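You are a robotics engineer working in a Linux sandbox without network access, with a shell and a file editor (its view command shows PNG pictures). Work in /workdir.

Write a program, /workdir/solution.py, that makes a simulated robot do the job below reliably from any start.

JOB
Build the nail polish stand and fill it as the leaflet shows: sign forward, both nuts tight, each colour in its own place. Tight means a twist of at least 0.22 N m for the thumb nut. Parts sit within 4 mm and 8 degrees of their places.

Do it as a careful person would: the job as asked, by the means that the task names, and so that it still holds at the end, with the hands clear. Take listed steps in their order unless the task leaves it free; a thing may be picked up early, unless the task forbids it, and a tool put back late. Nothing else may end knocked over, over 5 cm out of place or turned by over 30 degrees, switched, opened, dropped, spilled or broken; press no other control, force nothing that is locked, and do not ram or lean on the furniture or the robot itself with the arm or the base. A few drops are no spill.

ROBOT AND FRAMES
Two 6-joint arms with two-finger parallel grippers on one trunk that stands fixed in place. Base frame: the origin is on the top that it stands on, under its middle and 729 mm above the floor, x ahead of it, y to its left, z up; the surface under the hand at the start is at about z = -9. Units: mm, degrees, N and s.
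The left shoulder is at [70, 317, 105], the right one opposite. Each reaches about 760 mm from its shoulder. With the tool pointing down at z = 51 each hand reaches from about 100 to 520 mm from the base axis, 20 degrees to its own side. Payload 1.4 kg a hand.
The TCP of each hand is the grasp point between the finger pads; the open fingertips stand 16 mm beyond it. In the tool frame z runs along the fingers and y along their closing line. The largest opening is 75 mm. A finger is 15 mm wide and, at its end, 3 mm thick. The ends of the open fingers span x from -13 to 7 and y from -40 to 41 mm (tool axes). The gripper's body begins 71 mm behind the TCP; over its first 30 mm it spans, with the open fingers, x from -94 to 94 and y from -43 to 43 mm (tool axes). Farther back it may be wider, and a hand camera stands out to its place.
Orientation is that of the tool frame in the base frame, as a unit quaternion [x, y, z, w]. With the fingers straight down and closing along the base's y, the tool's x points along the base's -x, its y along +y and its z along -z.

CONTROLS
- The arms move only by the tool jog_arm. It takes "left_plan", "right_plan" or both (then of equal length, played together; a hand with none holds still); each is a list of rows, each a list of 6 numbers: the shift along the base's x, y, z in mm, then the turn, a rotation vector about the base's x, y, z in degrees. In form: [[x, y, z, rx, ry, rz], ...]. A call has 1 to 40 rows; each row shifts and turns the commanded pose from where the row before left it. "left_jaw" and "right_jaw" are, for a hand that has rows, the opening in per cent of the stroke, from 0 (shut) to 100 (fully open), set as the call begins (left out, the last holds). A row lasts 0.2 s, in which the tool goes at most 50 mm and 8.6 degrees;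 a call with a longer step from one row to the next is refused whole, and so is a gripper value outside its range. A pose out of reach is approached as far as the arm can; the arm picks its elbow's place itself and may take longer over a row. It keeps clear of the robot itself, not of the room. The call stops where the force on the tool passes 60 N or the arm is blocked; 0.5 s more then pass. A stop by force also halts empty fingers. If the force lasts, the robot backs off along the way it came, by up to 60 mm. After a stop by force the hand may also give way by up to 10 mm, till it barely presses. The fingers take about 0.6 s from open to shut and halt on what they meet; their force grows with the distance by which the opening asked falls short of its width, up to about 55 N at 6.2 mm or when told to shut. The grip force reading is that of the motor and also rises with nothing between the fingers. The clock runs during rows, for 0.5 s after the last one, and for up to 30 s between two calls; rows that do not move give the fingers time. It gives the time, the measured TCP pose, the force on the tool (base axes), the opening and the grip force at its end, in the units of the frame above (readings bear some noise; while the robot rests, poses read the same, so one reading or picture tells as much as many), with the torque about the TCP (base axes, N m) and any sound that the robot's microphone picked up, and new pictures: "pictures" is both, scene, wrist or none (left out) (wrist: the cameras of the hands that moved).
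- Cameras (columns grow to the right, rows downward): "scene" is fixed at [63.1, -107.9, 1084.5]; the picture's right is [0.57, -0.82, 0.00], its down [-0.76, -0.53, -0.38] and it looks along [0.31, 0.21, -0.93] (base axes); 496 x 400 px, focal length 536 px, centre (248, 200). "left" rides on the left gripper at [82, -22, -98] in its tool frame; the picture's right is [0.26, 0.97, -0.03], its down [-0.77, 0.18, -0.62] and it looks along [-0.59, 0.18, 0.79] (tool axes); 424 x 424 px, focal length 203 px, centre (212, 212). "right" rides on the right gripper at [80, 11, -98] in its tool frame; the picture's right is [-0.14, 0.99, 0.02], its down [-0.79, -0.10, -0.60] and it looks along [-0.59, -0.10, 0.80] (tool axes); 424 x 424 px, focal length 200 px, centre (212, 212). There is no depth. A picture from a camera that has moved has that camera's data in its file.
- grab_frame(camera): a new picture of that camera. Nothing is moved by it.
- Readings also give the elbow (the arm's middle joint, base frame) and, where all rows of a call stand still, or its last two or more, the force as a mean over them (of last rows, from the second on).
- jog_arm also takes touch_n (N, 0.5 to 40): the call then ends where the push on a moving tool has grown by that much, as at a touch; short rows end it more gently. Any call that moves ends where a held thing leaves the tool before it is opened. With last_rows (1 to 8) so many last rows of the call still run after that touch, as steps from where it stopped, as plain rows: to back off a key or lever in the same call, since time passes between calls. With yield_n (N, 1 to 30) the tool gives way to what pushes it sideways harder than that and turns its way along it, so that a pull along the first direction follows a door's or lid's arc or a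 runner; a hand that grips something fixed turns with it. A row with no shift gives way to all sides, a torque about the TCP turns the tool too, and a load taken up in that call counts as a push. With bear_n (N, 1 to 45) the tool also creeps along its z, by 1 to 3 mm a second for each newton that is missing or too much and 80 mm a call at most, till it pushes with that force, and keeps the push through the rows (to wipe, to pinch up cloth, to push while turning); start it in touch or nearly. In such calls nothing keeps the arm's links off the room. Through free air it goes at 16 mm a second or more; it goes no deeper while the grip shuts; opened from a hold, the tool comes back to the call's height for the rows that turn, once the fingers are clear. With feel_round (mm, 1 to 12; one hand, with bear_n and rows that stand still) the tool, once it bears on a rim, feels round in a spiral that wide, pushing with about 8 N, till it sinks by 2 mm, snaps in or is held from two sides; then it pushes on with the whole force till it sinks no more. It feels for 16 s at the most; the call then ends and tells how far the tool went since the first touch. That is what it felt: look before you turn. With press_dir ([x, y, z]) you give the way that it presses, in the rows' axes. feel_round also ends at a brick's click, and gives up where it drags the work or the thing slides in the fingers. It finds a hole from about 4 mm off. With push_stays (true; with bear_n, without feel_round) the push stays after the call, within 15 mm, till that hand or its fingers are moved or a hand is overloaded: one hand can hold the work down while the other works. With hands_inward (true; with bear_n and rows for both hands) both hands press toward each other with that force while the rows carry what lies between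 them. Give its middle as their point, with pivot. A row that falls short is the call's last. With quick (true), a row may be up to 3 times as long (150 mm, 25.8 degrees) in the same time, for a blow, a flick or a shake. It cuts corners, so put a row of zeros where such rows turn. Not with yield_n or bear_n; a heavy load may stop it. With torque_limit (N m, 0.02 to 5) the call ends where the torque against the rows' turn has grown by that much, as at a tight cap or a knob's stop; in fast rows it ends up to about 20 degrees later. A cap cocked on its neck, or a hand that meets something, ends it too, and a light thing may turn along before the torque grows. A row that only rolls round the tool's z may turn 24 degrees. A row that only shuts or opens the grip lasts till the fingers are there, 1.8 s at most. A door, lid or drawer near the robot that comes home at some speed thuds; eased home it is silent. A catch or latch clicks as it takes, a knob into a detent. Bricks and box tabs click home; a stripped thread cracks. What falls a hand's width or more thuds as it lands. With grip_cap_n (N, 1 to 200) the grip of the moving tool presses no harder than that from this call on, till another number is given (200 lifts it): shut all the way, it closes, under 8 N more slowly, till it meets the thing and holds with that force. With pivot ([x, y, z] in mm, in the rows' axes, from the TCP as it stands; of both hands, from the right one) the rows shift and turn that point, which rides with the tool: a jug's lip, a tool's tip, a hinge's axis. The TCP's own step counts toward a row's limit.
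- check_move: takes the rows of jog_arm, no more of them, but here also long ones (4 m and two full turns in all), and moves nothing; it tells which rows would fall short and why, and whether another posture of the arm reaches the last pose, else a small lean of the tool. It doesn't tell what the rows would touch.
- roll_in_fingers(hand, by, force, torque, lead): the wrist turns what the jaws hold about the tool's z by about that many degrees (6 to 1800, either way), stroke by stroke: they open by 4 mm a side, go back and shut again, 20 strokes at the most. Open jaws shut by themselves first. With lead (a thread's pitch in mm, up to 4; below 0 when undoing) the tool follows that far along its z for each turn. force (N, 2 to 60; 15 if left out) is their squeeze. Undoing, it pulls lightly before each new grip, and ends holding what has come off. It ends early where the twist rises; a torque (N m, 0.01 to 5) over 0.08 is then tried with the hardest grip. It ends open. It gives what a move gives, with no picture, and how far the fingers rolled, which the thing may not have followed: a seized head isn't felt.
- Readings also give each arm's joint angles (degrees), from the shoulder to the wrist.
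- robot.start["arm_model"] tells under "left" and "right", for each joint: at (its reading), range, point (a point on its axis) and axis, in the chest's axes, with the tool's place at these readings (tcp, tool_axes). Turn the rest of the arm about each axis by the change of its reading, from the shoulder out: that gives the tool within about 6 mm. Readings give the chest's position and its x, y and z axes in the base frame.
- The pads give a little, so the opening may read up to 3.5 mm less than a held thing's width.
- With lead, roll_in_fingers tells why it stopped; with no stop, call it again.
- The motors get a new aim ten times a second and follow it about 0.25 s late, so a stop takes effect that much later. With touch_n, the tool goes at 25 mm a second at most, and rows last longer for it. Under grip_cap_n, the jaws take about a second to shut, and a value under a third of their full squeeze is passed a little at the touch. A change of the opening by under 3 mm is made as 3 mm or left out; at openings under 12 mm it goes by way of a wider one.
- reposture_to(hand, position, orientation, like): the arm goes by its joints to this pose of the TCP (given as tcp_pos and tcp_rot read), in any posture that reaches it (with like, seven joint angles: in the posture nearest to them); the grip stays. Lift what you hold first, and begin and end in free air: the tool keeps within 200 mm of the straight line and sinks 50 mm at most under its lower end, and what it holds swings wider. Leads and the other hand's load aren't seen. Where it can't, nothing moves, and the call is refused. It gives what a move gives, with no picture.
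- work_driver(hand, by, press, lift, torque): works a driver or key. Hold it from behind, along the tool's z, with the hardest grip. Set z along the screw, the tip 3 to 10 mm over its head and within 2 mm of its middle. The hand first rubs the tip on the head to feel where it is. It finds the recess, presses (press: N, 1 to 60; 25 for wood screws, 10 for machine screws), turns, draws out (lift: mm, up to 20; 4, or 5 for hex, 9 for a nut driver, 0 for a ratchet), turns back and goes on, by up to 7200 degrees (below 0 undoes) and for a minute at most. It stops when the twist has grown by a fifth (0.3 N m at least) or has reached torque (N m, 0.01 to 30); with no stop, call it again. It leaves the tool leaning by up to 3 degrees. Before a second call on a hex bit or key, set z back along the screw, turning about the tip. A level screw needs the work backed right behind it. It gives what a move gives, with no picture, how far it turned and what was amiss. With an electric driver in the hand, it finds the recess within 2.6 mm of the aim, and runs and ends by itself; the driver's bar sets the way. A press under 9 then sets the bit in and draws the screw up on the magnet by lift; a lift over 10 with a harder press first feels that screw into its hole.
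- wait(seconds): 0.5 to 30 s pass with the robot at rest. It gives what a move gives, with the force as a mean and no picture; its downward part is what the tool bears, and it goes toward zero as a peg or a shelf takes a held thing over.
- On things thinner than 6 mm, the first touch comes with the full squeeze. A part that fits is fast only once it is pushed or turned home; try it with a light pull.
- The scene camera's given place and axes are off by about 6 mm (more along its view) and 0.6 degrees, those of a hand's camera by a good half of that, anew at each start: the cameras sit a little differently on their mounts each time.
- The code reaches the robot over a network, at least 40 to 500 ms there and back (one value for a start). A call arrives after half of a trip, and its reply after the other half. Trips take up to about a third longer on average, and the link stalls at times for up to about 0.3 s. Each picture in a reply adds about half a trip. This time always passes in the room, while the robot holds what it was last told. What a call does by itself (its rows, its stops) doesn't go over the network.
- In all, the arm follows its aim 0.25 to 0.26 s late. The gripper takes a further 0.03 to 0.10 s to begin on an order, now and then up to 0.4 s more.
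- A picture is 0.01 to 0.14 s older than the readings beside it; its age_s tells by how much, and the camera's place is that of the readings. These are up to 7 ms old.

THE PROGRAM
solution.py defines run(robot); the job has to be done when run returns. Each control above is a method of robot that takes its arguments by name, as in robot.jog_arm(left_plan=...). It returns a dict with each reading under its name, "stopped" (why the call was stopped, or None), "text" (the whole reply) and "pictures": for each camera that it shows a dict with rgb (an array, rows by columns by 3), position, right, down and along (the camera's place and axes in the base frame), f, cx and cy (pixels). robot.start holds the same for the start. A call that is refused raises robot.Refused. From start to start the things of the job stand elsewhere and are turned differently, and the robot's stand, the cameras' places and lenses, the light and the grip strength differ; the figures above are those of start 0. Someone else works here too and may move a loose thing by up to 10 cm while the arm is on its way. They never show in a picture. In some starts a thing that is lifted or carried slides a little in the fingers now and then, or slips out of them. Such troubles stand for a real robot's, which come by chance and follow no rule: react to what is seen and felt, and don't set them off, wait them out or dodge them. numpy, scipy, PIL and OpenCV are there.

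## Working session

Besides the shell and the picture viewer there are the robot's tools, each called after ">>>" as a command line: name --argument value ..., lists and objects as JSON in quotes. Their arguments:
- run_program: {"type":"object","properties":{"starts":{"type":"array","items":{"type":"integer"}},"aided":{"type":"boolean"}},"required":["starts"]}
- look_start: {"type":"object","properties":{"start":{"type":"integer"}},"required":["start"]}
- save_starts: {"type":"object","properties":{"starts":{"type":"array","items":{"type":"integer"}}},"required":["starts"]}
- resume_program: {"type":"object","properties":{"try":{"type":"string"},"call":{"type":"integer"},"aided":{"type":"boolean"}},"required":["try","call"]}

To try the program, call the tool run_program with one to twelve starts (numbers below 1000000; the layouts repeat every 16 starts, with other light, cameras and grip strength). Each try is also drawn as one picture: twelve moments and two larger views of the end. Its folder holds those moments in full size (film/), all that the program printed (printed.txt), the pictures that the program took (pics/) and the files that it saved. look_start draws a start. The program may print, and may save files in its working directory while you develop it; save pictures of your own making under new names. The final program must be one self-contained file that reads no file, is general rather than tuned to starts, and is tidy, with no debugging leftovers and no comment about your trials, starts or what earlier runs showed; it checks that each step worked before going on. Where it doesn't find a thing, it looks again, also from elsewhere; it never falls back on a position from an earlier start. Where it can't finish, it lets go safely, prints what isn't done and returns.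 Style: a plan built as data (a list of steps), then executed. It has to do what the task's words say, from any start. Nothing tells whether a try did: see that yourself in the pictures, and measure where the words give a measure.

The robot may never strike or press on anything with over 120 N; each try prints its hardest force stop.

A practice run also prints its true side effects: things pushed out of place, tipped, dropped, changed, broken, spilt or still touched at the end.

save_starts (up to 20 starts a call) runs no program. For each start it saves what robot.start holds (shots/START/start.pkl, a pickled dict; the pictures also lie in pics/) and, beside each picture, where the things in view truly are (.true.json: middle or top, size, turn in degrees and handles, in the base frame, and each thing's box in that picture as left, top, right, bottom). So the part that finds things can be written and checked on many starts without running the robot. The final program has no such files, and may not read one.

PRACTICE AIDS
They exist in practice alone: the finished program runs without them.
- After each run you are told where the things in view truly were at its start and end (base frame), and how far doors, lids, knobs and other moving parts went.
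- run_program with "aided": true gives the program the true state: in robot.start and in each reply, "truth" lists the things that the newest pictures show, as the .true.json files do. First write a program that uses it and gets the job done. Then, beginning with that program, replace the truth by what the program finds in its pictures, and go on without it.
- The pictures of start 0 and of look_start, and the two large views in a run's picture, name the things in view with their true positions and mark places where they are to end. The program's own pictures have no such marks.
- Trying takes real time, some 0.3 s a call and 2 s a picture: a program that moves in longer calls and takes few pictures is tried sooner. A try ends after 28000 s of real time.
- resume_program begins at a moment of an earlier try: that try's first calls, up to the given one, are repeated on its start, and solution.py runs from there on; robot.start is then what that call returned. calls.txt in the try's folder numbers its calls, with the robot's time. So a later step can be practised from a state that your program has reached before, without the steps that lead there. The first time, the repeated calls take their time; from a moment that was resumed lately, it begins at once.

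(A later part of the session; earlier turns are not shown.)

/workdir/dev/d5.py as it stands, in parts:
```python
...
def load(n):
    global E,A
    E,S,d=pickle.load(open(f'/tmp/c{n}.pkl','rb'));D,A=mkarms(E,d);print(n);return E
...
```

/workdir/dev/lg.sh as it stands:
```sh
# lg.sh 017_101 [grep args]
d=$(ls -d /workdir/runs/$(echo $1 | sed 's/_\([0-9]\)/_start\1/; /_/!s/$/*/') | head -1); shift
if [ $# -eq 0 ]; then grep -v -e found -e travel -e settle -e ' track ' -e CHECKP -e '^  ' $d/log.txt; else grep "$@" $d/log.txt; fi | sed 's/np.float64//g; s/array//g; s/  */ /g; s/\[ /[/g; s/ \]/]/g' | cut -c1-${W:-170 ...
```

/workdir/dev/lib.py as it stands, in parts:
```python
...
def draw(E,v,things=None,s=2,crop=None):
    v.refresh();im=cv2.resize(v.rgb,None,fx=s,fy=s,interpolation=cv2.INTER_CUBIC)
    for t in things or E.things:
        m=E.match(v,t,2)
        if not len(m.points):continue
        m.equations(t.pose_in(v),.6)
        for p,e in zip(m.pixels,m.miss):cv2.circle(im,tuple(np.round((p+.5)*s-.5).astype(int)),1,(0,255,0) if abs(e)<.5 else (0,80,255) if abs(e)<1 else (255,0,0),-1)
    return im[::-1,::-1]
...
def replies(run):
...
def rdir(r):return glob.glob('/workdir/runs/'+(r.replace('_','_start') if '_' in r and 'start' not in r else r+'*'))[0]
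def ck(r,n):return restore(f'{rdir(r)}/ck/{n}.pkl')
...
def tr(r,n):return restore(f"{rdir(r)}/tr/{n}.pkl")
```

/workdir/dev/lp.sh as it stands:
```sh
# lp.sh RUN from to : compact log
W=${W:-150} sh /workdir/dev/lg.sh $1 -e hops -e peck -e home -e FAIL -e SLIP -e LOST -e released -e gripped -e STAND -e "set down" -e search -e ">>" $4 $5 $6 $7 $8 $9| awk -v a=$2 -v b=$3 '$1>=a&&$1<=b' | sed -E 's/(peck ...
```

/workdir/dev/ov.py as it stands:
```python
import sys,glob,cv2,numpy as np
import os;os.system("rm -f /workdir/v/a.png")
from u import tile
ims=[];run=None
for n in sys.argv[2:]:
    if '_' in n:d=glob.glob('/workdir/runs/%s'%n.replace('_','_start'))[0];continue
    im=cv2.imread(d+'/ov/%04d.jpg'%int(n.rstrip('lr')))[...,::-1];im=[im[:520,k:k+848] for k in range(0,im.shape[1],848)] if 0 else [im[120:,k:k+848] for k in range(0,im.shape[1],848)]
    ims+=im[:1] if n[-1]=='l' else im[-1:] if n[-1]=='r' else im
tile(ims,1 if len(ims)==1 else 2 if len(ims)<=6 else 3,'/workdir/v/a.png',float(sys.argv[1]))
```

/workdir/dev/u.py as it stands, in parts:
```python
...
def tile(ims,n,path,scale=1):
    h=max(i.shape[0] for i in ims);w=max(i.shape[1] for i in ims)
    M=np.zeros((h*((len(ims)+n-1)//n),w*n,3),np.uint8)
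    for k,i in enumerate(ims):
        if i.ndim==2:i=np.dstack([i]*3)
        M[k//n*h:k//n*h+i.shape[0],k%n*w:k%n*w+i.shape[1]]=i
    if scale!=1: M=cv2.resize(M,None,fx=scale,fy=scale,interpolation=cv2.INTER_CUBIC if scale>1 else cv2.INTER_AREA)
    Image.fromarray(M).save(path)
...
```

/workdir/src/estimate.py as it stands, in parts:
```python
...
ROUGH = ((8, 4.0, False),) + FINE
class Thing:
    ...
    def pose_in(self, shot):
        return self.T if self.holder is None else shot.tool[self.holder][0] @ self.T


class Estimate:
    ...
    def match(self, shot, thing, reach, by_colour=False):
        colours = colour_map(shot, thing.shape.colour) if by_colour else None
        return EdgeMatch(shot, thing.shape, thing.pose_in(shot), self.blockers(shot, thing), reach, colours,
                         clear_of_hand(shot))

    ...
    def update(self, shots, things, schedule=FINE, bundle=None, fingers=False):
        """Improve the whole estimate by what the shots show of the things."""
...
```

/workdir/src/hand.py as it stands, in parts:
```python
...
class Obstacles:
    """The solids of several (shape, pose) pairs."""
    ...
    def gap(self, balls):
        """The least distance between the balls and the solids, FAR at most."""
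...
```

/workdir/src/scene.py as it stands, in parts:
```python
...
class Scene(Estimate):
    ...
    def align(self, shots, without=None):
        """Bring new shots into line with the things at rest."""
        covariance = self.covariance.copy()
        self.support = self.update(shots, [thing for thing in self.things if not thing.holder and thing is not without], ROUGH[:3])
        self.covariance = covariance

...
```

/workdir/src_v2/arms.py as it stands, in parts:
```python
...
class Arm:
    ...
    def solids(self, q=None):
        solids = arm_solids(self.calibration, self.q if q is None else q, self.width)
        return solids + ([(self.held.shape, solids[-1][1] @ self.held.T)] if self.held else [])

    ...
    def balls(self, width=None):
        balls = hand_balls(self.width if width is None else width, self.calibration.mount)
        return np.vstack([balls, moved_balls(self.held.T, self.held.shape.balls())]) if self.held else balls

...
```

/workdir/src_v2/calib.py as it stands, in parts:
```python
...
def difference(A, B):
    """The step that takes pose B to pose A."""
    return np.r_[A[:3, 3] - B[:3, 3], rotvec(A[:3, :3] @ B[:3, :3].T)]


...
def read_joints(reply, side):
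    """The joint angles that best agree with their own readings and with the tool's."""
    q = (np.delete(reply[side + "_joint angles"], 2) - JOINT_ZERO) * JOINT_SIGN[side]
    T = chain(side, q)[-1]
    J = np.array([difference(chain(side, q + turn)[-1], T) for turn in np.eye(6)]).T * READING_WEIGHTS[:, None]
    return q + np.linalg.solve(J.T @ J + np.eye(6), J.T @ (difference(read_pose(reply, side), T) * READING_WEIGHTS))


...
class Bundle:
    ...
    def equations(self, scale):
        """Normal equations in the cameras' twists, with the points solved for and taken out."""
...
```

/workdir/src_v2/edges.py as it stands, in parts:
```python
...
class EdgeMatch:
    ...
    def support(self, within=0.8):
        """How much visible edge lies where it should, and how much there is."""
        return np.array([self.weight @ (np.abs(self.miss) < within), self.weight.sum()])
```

View /workdir/v/a.png

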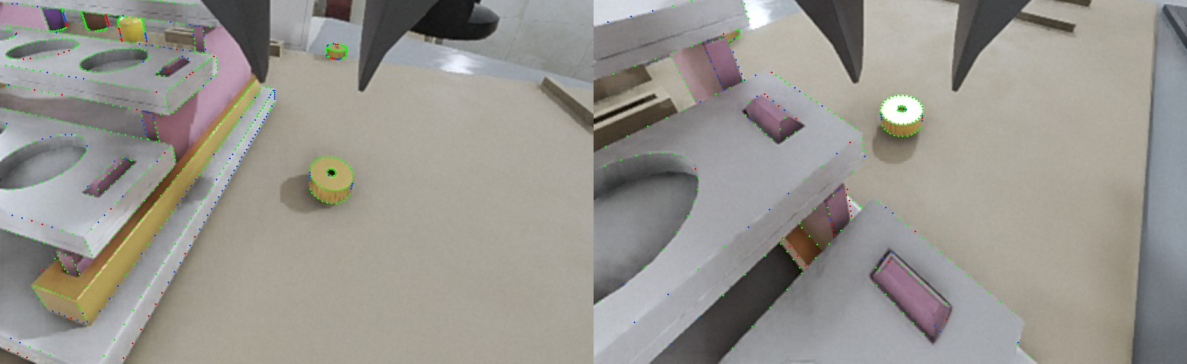

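```bash
cd /workdir && for s in 128 129 132 133 136 137 138 139 140 141 142 143; do echo -n "$s: "; grep -c '>>' runs/029_start$s/log.txt; grep '>>' runs/029_start$s/log.txt | head -4 | cut -c1-250; done
```

```text
128: 0
129: 0
132: 0
133: 0
136: 0
137: 0
138: 0
139: 0
140: 1
96 311    >> stopped in row 8 (right hand): the held thing left the tool; the commanded pose is now the measured one
141: 0
142: 0
143: 218
100 317    >> left hand out of reach, approached as far as the arm can: row 13 (row 13: the arm would meet the other arm; short by 22.0 mm and 3.0 degrees)
181 512    >> left hand out of reach, approached as far as the arm can: row 14 (row 14: the arm can't take that pose from this posture; short by 32.0 mm and 3.0 degrees)
182 513    >> left hand out of reach, approached as far as the arm can: row 1 (row 1: the arm can't take that pose from this posture; short by 43.0 mm and 3.0 degrees)
183 514    >> left hand out of reach, approached as far as the arm can: row 1 (row 1: the arm can't take that pose from this posture; short by 47.0 mm and 8.0 degrees)
```

```bash
cd /workdir/dev && W=140 sh lp.sh 029_143 96 108 -e travel; python - <<'EOF'
from lib import *
R=replies('029_start143')
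for n in (98,99,100,101,102,181,182):
    d=R[n];print(n,np.round(read_joints(d,'left'),1),np.round(read_joints(d,'right')),d['left_force'])
E=tr('029_143',101)[0]
ql0,ql1=read_joints(R[99],'left'),read_joints(R[100],'left');qr=read_joints(R[100],'right')
w=ck('029_143',89)[0];a,b=w.arms;room=Obstacles(b.solids(qr))
for t in np.linspace(0,1,11):print(round(a.gap(ql0+(ql1-ql0)*t,room,a.balls())),end=' ')
print(a.calibration.foot[:3,3],b.calibration.foot[:3,3],a.calibration.joint[:6],b.calibration.joint[:6])
EOF
grep  '^#100 ' ../runs/029_start143/replies.txt
```

```text
96 gripped 41.7 50.0 [-0.8 -1.1 -1.4 -0.2 0.2 0.]
98 travel right [67.9 44.5 -40.8 -23.7 4.2 11.3] 3
99 travel left [-84.2 -44.1 36.3 -15.5 50.4 61.1] 3
100 >> left hand out of reach, approached as far as the arm can: row 13 (row 13: the arm would meet the other arm; short by 22.0 mm and 
104 peck [0.3 -0.7 -9.6 -0.1 -0.7 -10.5] [-0.2 0.3 0.1] 0. 0. 4.0
105 home [-0.3 0.4 0.4] [0.2 -0.2 0.0 0.2 0.0 0.1]
108 released [0.2 0.0 -0.4 0. -0.0 0.1]
108 hops [('right', (4.0), ([0., -20., 11.]), ([0. , 0.3, -0.9]), ([-9., 0., 51.]))]
108 travel right [-1.4 -28.5 49.3 -28.5 20.1 79.6] 3
98 [ 30.2 -28.1   5.9 -13.8  -0.4  -0.1] [  3.  -8.  37. -36.  15.  79.] [1.8, -2.1, 0.7]
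99 [ 30.2 -28.1   5.9 -13.8  -0.4  -0.1] [ 68.  45. -41. -23.   4.  11.] [1.0, -1.0, -0.5]
100 [-69.9 -45.1  23.6 -12.7  42.9  53.1] [ 68.  45. -41. -23.   4.  11.] [-0.1, 0.1, 0.9]
101 [-69.9 -45.1  23.6 -12.7  42.9  53.1] [ 68.  45. -41. -23.   4.  11.] [-0.3, -0.6, 1.7]
102 [-69.9 -45.1  23.6 -12.7  42.9  53.1] [ 68.  45. -39. -25.   4.  11.] [1.0, 0.5, 0.9]
181 [-36.9  47.  -72.2 -24.6  -7.6 -18.6] [-10. -29.   6. -15.  -0.   0.] [1.5, -1.1, 0.3]
182 [-36.9  46.9 -71.4 -24.8  -7.6 -18.6] [-10. -29.   6. -15.  -0.   0.] [-0.6, 0.7, -0.7]
40 40 40 40 38 23 11 6 14 16 28 [ 53.17 303.92 105.13] [  71.9  -300.06  100.98] [-0.51 -0.36  0.5  -1.75  0.39  2.8 ] [-0.2   0.23 -0.41  4.25  0.19  0.4 ]
#100 jog_arm {'left_plan': 15}
```

```bash
cd /workdir/dev; W=140 sh lp.sh 029_142 146 160 -e travel | grep travel; awk '$1>=156{print $1, $4/($5+1),$5}' ../runs/029_start142/stand.txt | awk 'NR%4==0{printf "%s:%.2f/%d ",$1,$2,$3}'; python ov.py 0.85 029_142 165 183
```

```text
147 travel right [-6.6 3.7 31.7 -29.2 60.2 90.7] 3
155 travel right [52.2 40.6 -47.0 -39.1 39.0 32.4] 3
156 travel left [-69.7 -25.1 25.1 -9.7 50.4 64.9] 3
158 travel right [52.2 43.7 -53.2 -35.8 39.7 33.6] 2
160 travel right [52.2 43.8 -53.3 -35.8 39.7 33.5] 2
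160:0.76/891 166:0.89/455 170:0.86/466 174:0.88/513 180:0.82/300 184:0.77/291 188:0.76/296 194:0.62/350 198:0.67/338 202:0.65/356 207:0.60/389 218:0.84/190 
```

View /workdir/v/a.png

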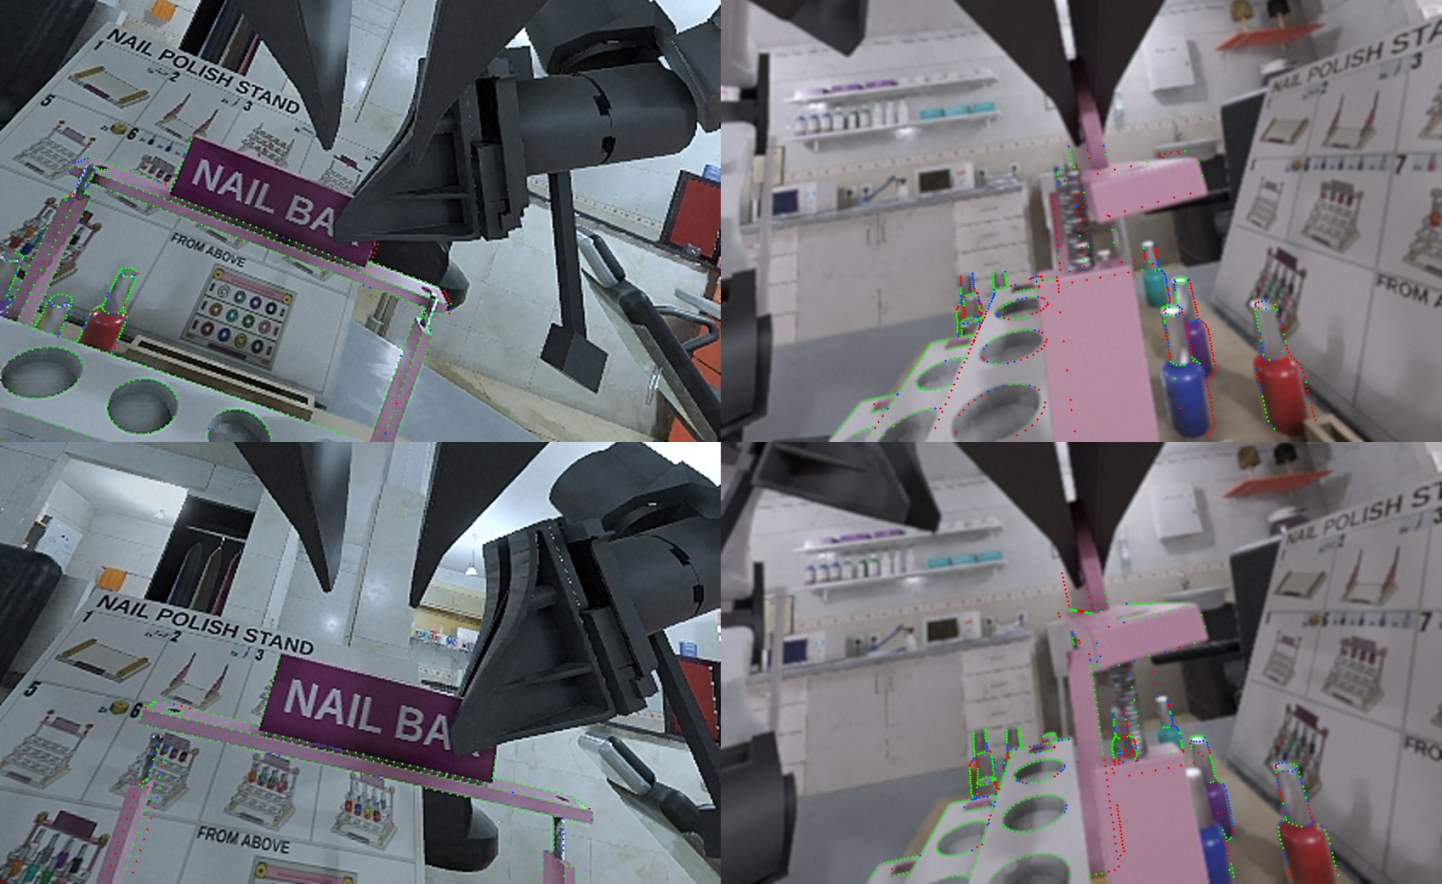

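```bash
cd /workdir/dev && cat > g6.py <<'EOF'
from lib import *
import lib
def sup(E,v,things):
    su=np.zeros(2)
    for t in things:
        m=E.match(v,t,2)
        if len(m.points)>3:m.equations(t.pose_in(v),.6);su+=m.support()
    return su
if __name__=='__main__':
  r=sys.argv[1];ims=[]
  for n in map(int,sys.argv[2:]):
    for sch in (None,ROUGH[:3],((18,9.0,False),)+ROUGH[:3]):
        E,S,t,sg=tr(r,n);rest=[x for x in E.things if not x.holder and x is not t];T0=[v.camera for v in S]
        if sch:E.update(S,rest,sch)
        print(n,*[(v.side[0],round(float(s[0]/(s[1]+1)),2),int(s[1]),difference(v.camera,T).round(1)) for v,T in zip(S,T0) for s in [sup(E,v,rest)]],E.calibration[S[-1].side].slack.round(2))
        if sch is None or len(sch)==4:ims+=[draw(E,v,s=1.5)[200:] for v in S]
  tile(ims,2,'/workdir/v/a.png',1)
EOF
python g6.py 029_142 158
```

```text
158 ('l', 0.57, 721, array([0., 0., 0., 0., 0., 0.])) ('r', 0.25, 557, array([0., 0., 0., 0., 0., 0.])) [-0.04  0.   -0.   -0.01 -0.01  0.  ]
158 ('l', 0.95, 718, array([-0.9, -0.2, -0.3,  0. , -0. , -0.3])) ('r', 0.26, 544, array([ 0.4, -0.6, -1.3, -0.3,  0.1, -0.1])) [-0.1   0.09  0.06  0.08 -0.1   0.02]
158 ('l', 0.94, 716, array([-0.9, -0.3, -0.3, -0. , -0. , -0.3])) ('r', 0.79, 526, array([ 5.4, -2.2, -2.5, -0.1, -0.1, -0.5])) [-0.62  0.26 -0.02 -0.14 -0.03  0.21]
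```

View /workdir/v/a.png

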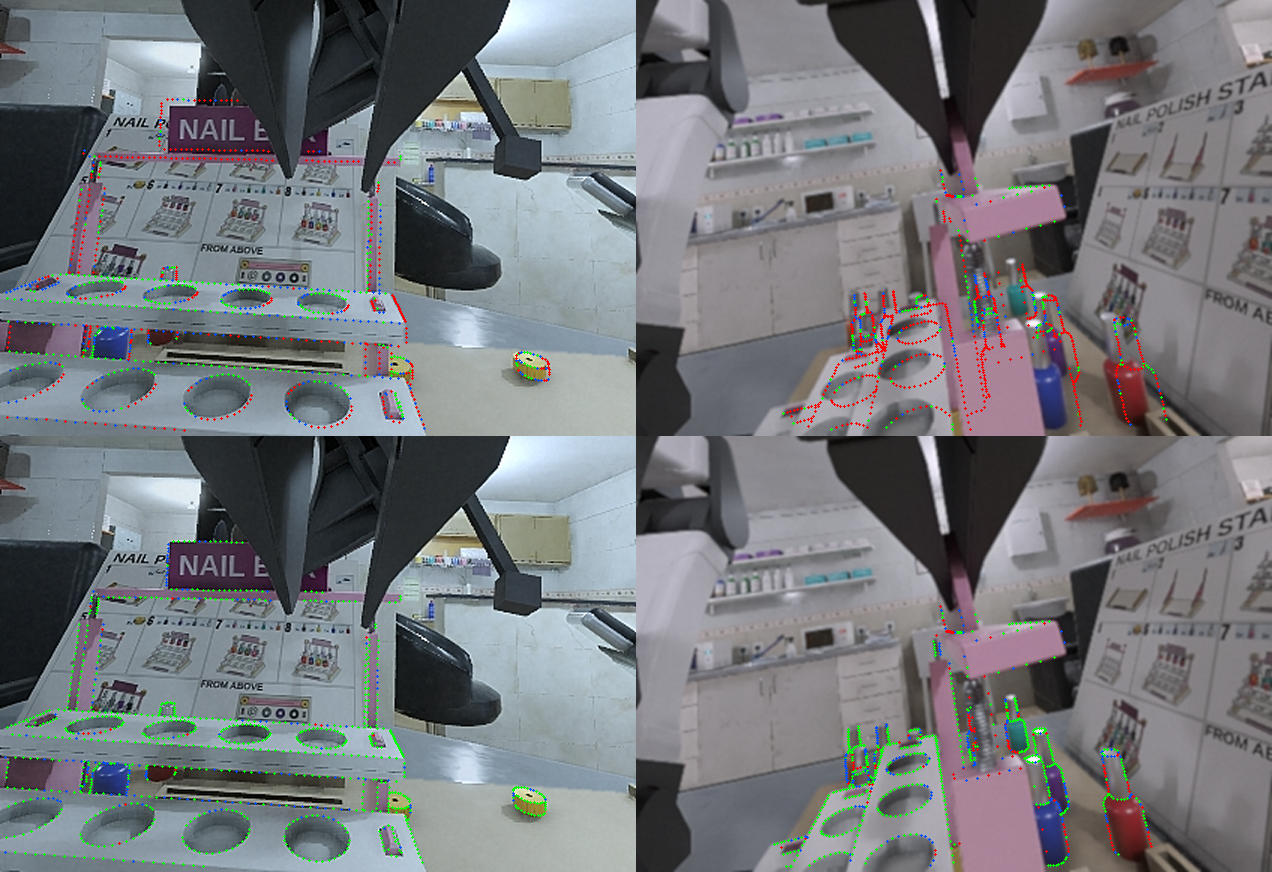

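```bash
cd /workdir/dev && cat > g7.py <<'EOF'
from g6 import *
o=[]
for r in sys.argv[2:]:
  for n in sorted(int(f[:-4]) for f in os.listdir(rdir(r)+'/tr'))[::2]:
    E,S,t,sg=tr(r,n);rest=[x for x in E.things if not x.holder and x is not t]
    if len(S)>2:continue
    E.align(S,t)
    for k,v in enumerate(S):
        s=sup(E,v,rest);row=[r,n,v.side[0],t.name,s[1],s[0]/(s[1]+1)]
        if s[1]>30 and row[-1]<.75:
            for turn,sch in ((0,((18,9.0,False),)+ROUGH[:3]),(-.6,ROUGH[:3]),(.6,ROUGH[:3])):
                E2,S2,t2,_=tr(r,n);r2=[x for x in E2.things if not x.holder and x is not t2];S2[k].slack[v.side][0]+=turn
                E2.update([S2[k]],r2,sch);s=sup(E2,S2[k],r2);row.append(s[0]/(s[1]+1))
        o.append(row)
pickle.dump(o,open(sys.argv[1],'wb'))
EOF
(python g7.py /tmp/a.pkl 029_128 029_133 029_136 029_137 029_142 & python g7.py /tmp/b.pkl 029_129 029_139 029_140 029_132; wait); python - <<'EOF'
import pickle,numpy as np
o=pickle.load(open('/tmp/a.pkl','rb'))+pickle.load(open('/tmp/b.pkl','rb'))
for r in sorted({x[0] for x in o}):
    x=[y for y in o if y[0]==r and y[4]>30];print(r,len(x),np.percentile([y[5] for y in x],[1,5,25,50]).round(2),sum(len(y)>6 for y in x),[(y[1],y[2],y[3][:3],int(y[4]),*[int(100*z) for z in y[5:]]) for y in x if len(y)>6 and max(y[6:])>y[5]+.07][:9])
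EOF
```

```text
029_128 178 [0.6  0.65 0.79 0.85] 23 [(277, 'r', 'nut', 115, 69, 82, 39, 38)]
029_129 156 [0.77 0.82 0.86 0.89] 1 []
029_132 166 [0.79 0.84 0.88 0.91] 0 []
029_133 34 [0.6  0.62 0.73 0.78] 13 []
029_136 107 [0.74 0.76 0.83 0.87] 5 []
029_137 174 [0.79 0.81 0.87 0.9 ] 1 []
029_139 189 [0.78 0.82 0.87 0.9 ] 2 []
029_140 167 [0.67 0.77 0.83 0.86] 5 [(196, 'r', 'nut', 128, 56, 68, 57, 54), (319, 'r', 'nut', 138, 24, 40, 35, 33)]
029_142 80 [0.25 0.4  0.7  0.81] 32 [(160, 'r', 'sig', 545, 25, 27, 37, 19), (166, 'r', 'sig', 449, 72, 74, 80, 28), (179, 'r', 'sig', 535, 25, 60, 66, 19), (181, 'l', 'sig', 58, 58, 92, 47, 76), (183, 'l', 'sig', 60, 68, 91, 83, 59), (185, 'l', 'sig', 59, 65, 95, 86, 60), (187, 'l', 'sig', 59, 62, 87, 89, 53), (189, 'l', 'sig', 59, 66, 91, 85, 60), (194, 'l', 'sig', 177, 40, 39, 48, 24)]
```

```bash
cd /workdir; ls; wc -l src/*; cat dev/mk.sh; df -h /workdir | tail -1
```

```text
dev
pics
runs
shots
solution.py
src
src_v1
src_v2
start0
t1.py
v
   297 src/arms.py
   244 src/calib.py
    71 src/colours.py
   105 src/edges.py
   152 src/estimate.py
   118 src/find.py
   162 src/grasps.py
   154 src/hand.py
   534 src/job.py
   104 src/kin.py
    93 src/parts.py
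   277 src/scene.py
   144 src/shape.py
  2455 total
cd /workdir; (for f in kin calib shape edges estimate hand parts arms find colours scene grasps job; do cat src/$f.py; done; cat dev/prelude.py dev/$1) > solution.py; python -c "import solution"
/dev/vda        252G   17G   65G  20% /
```

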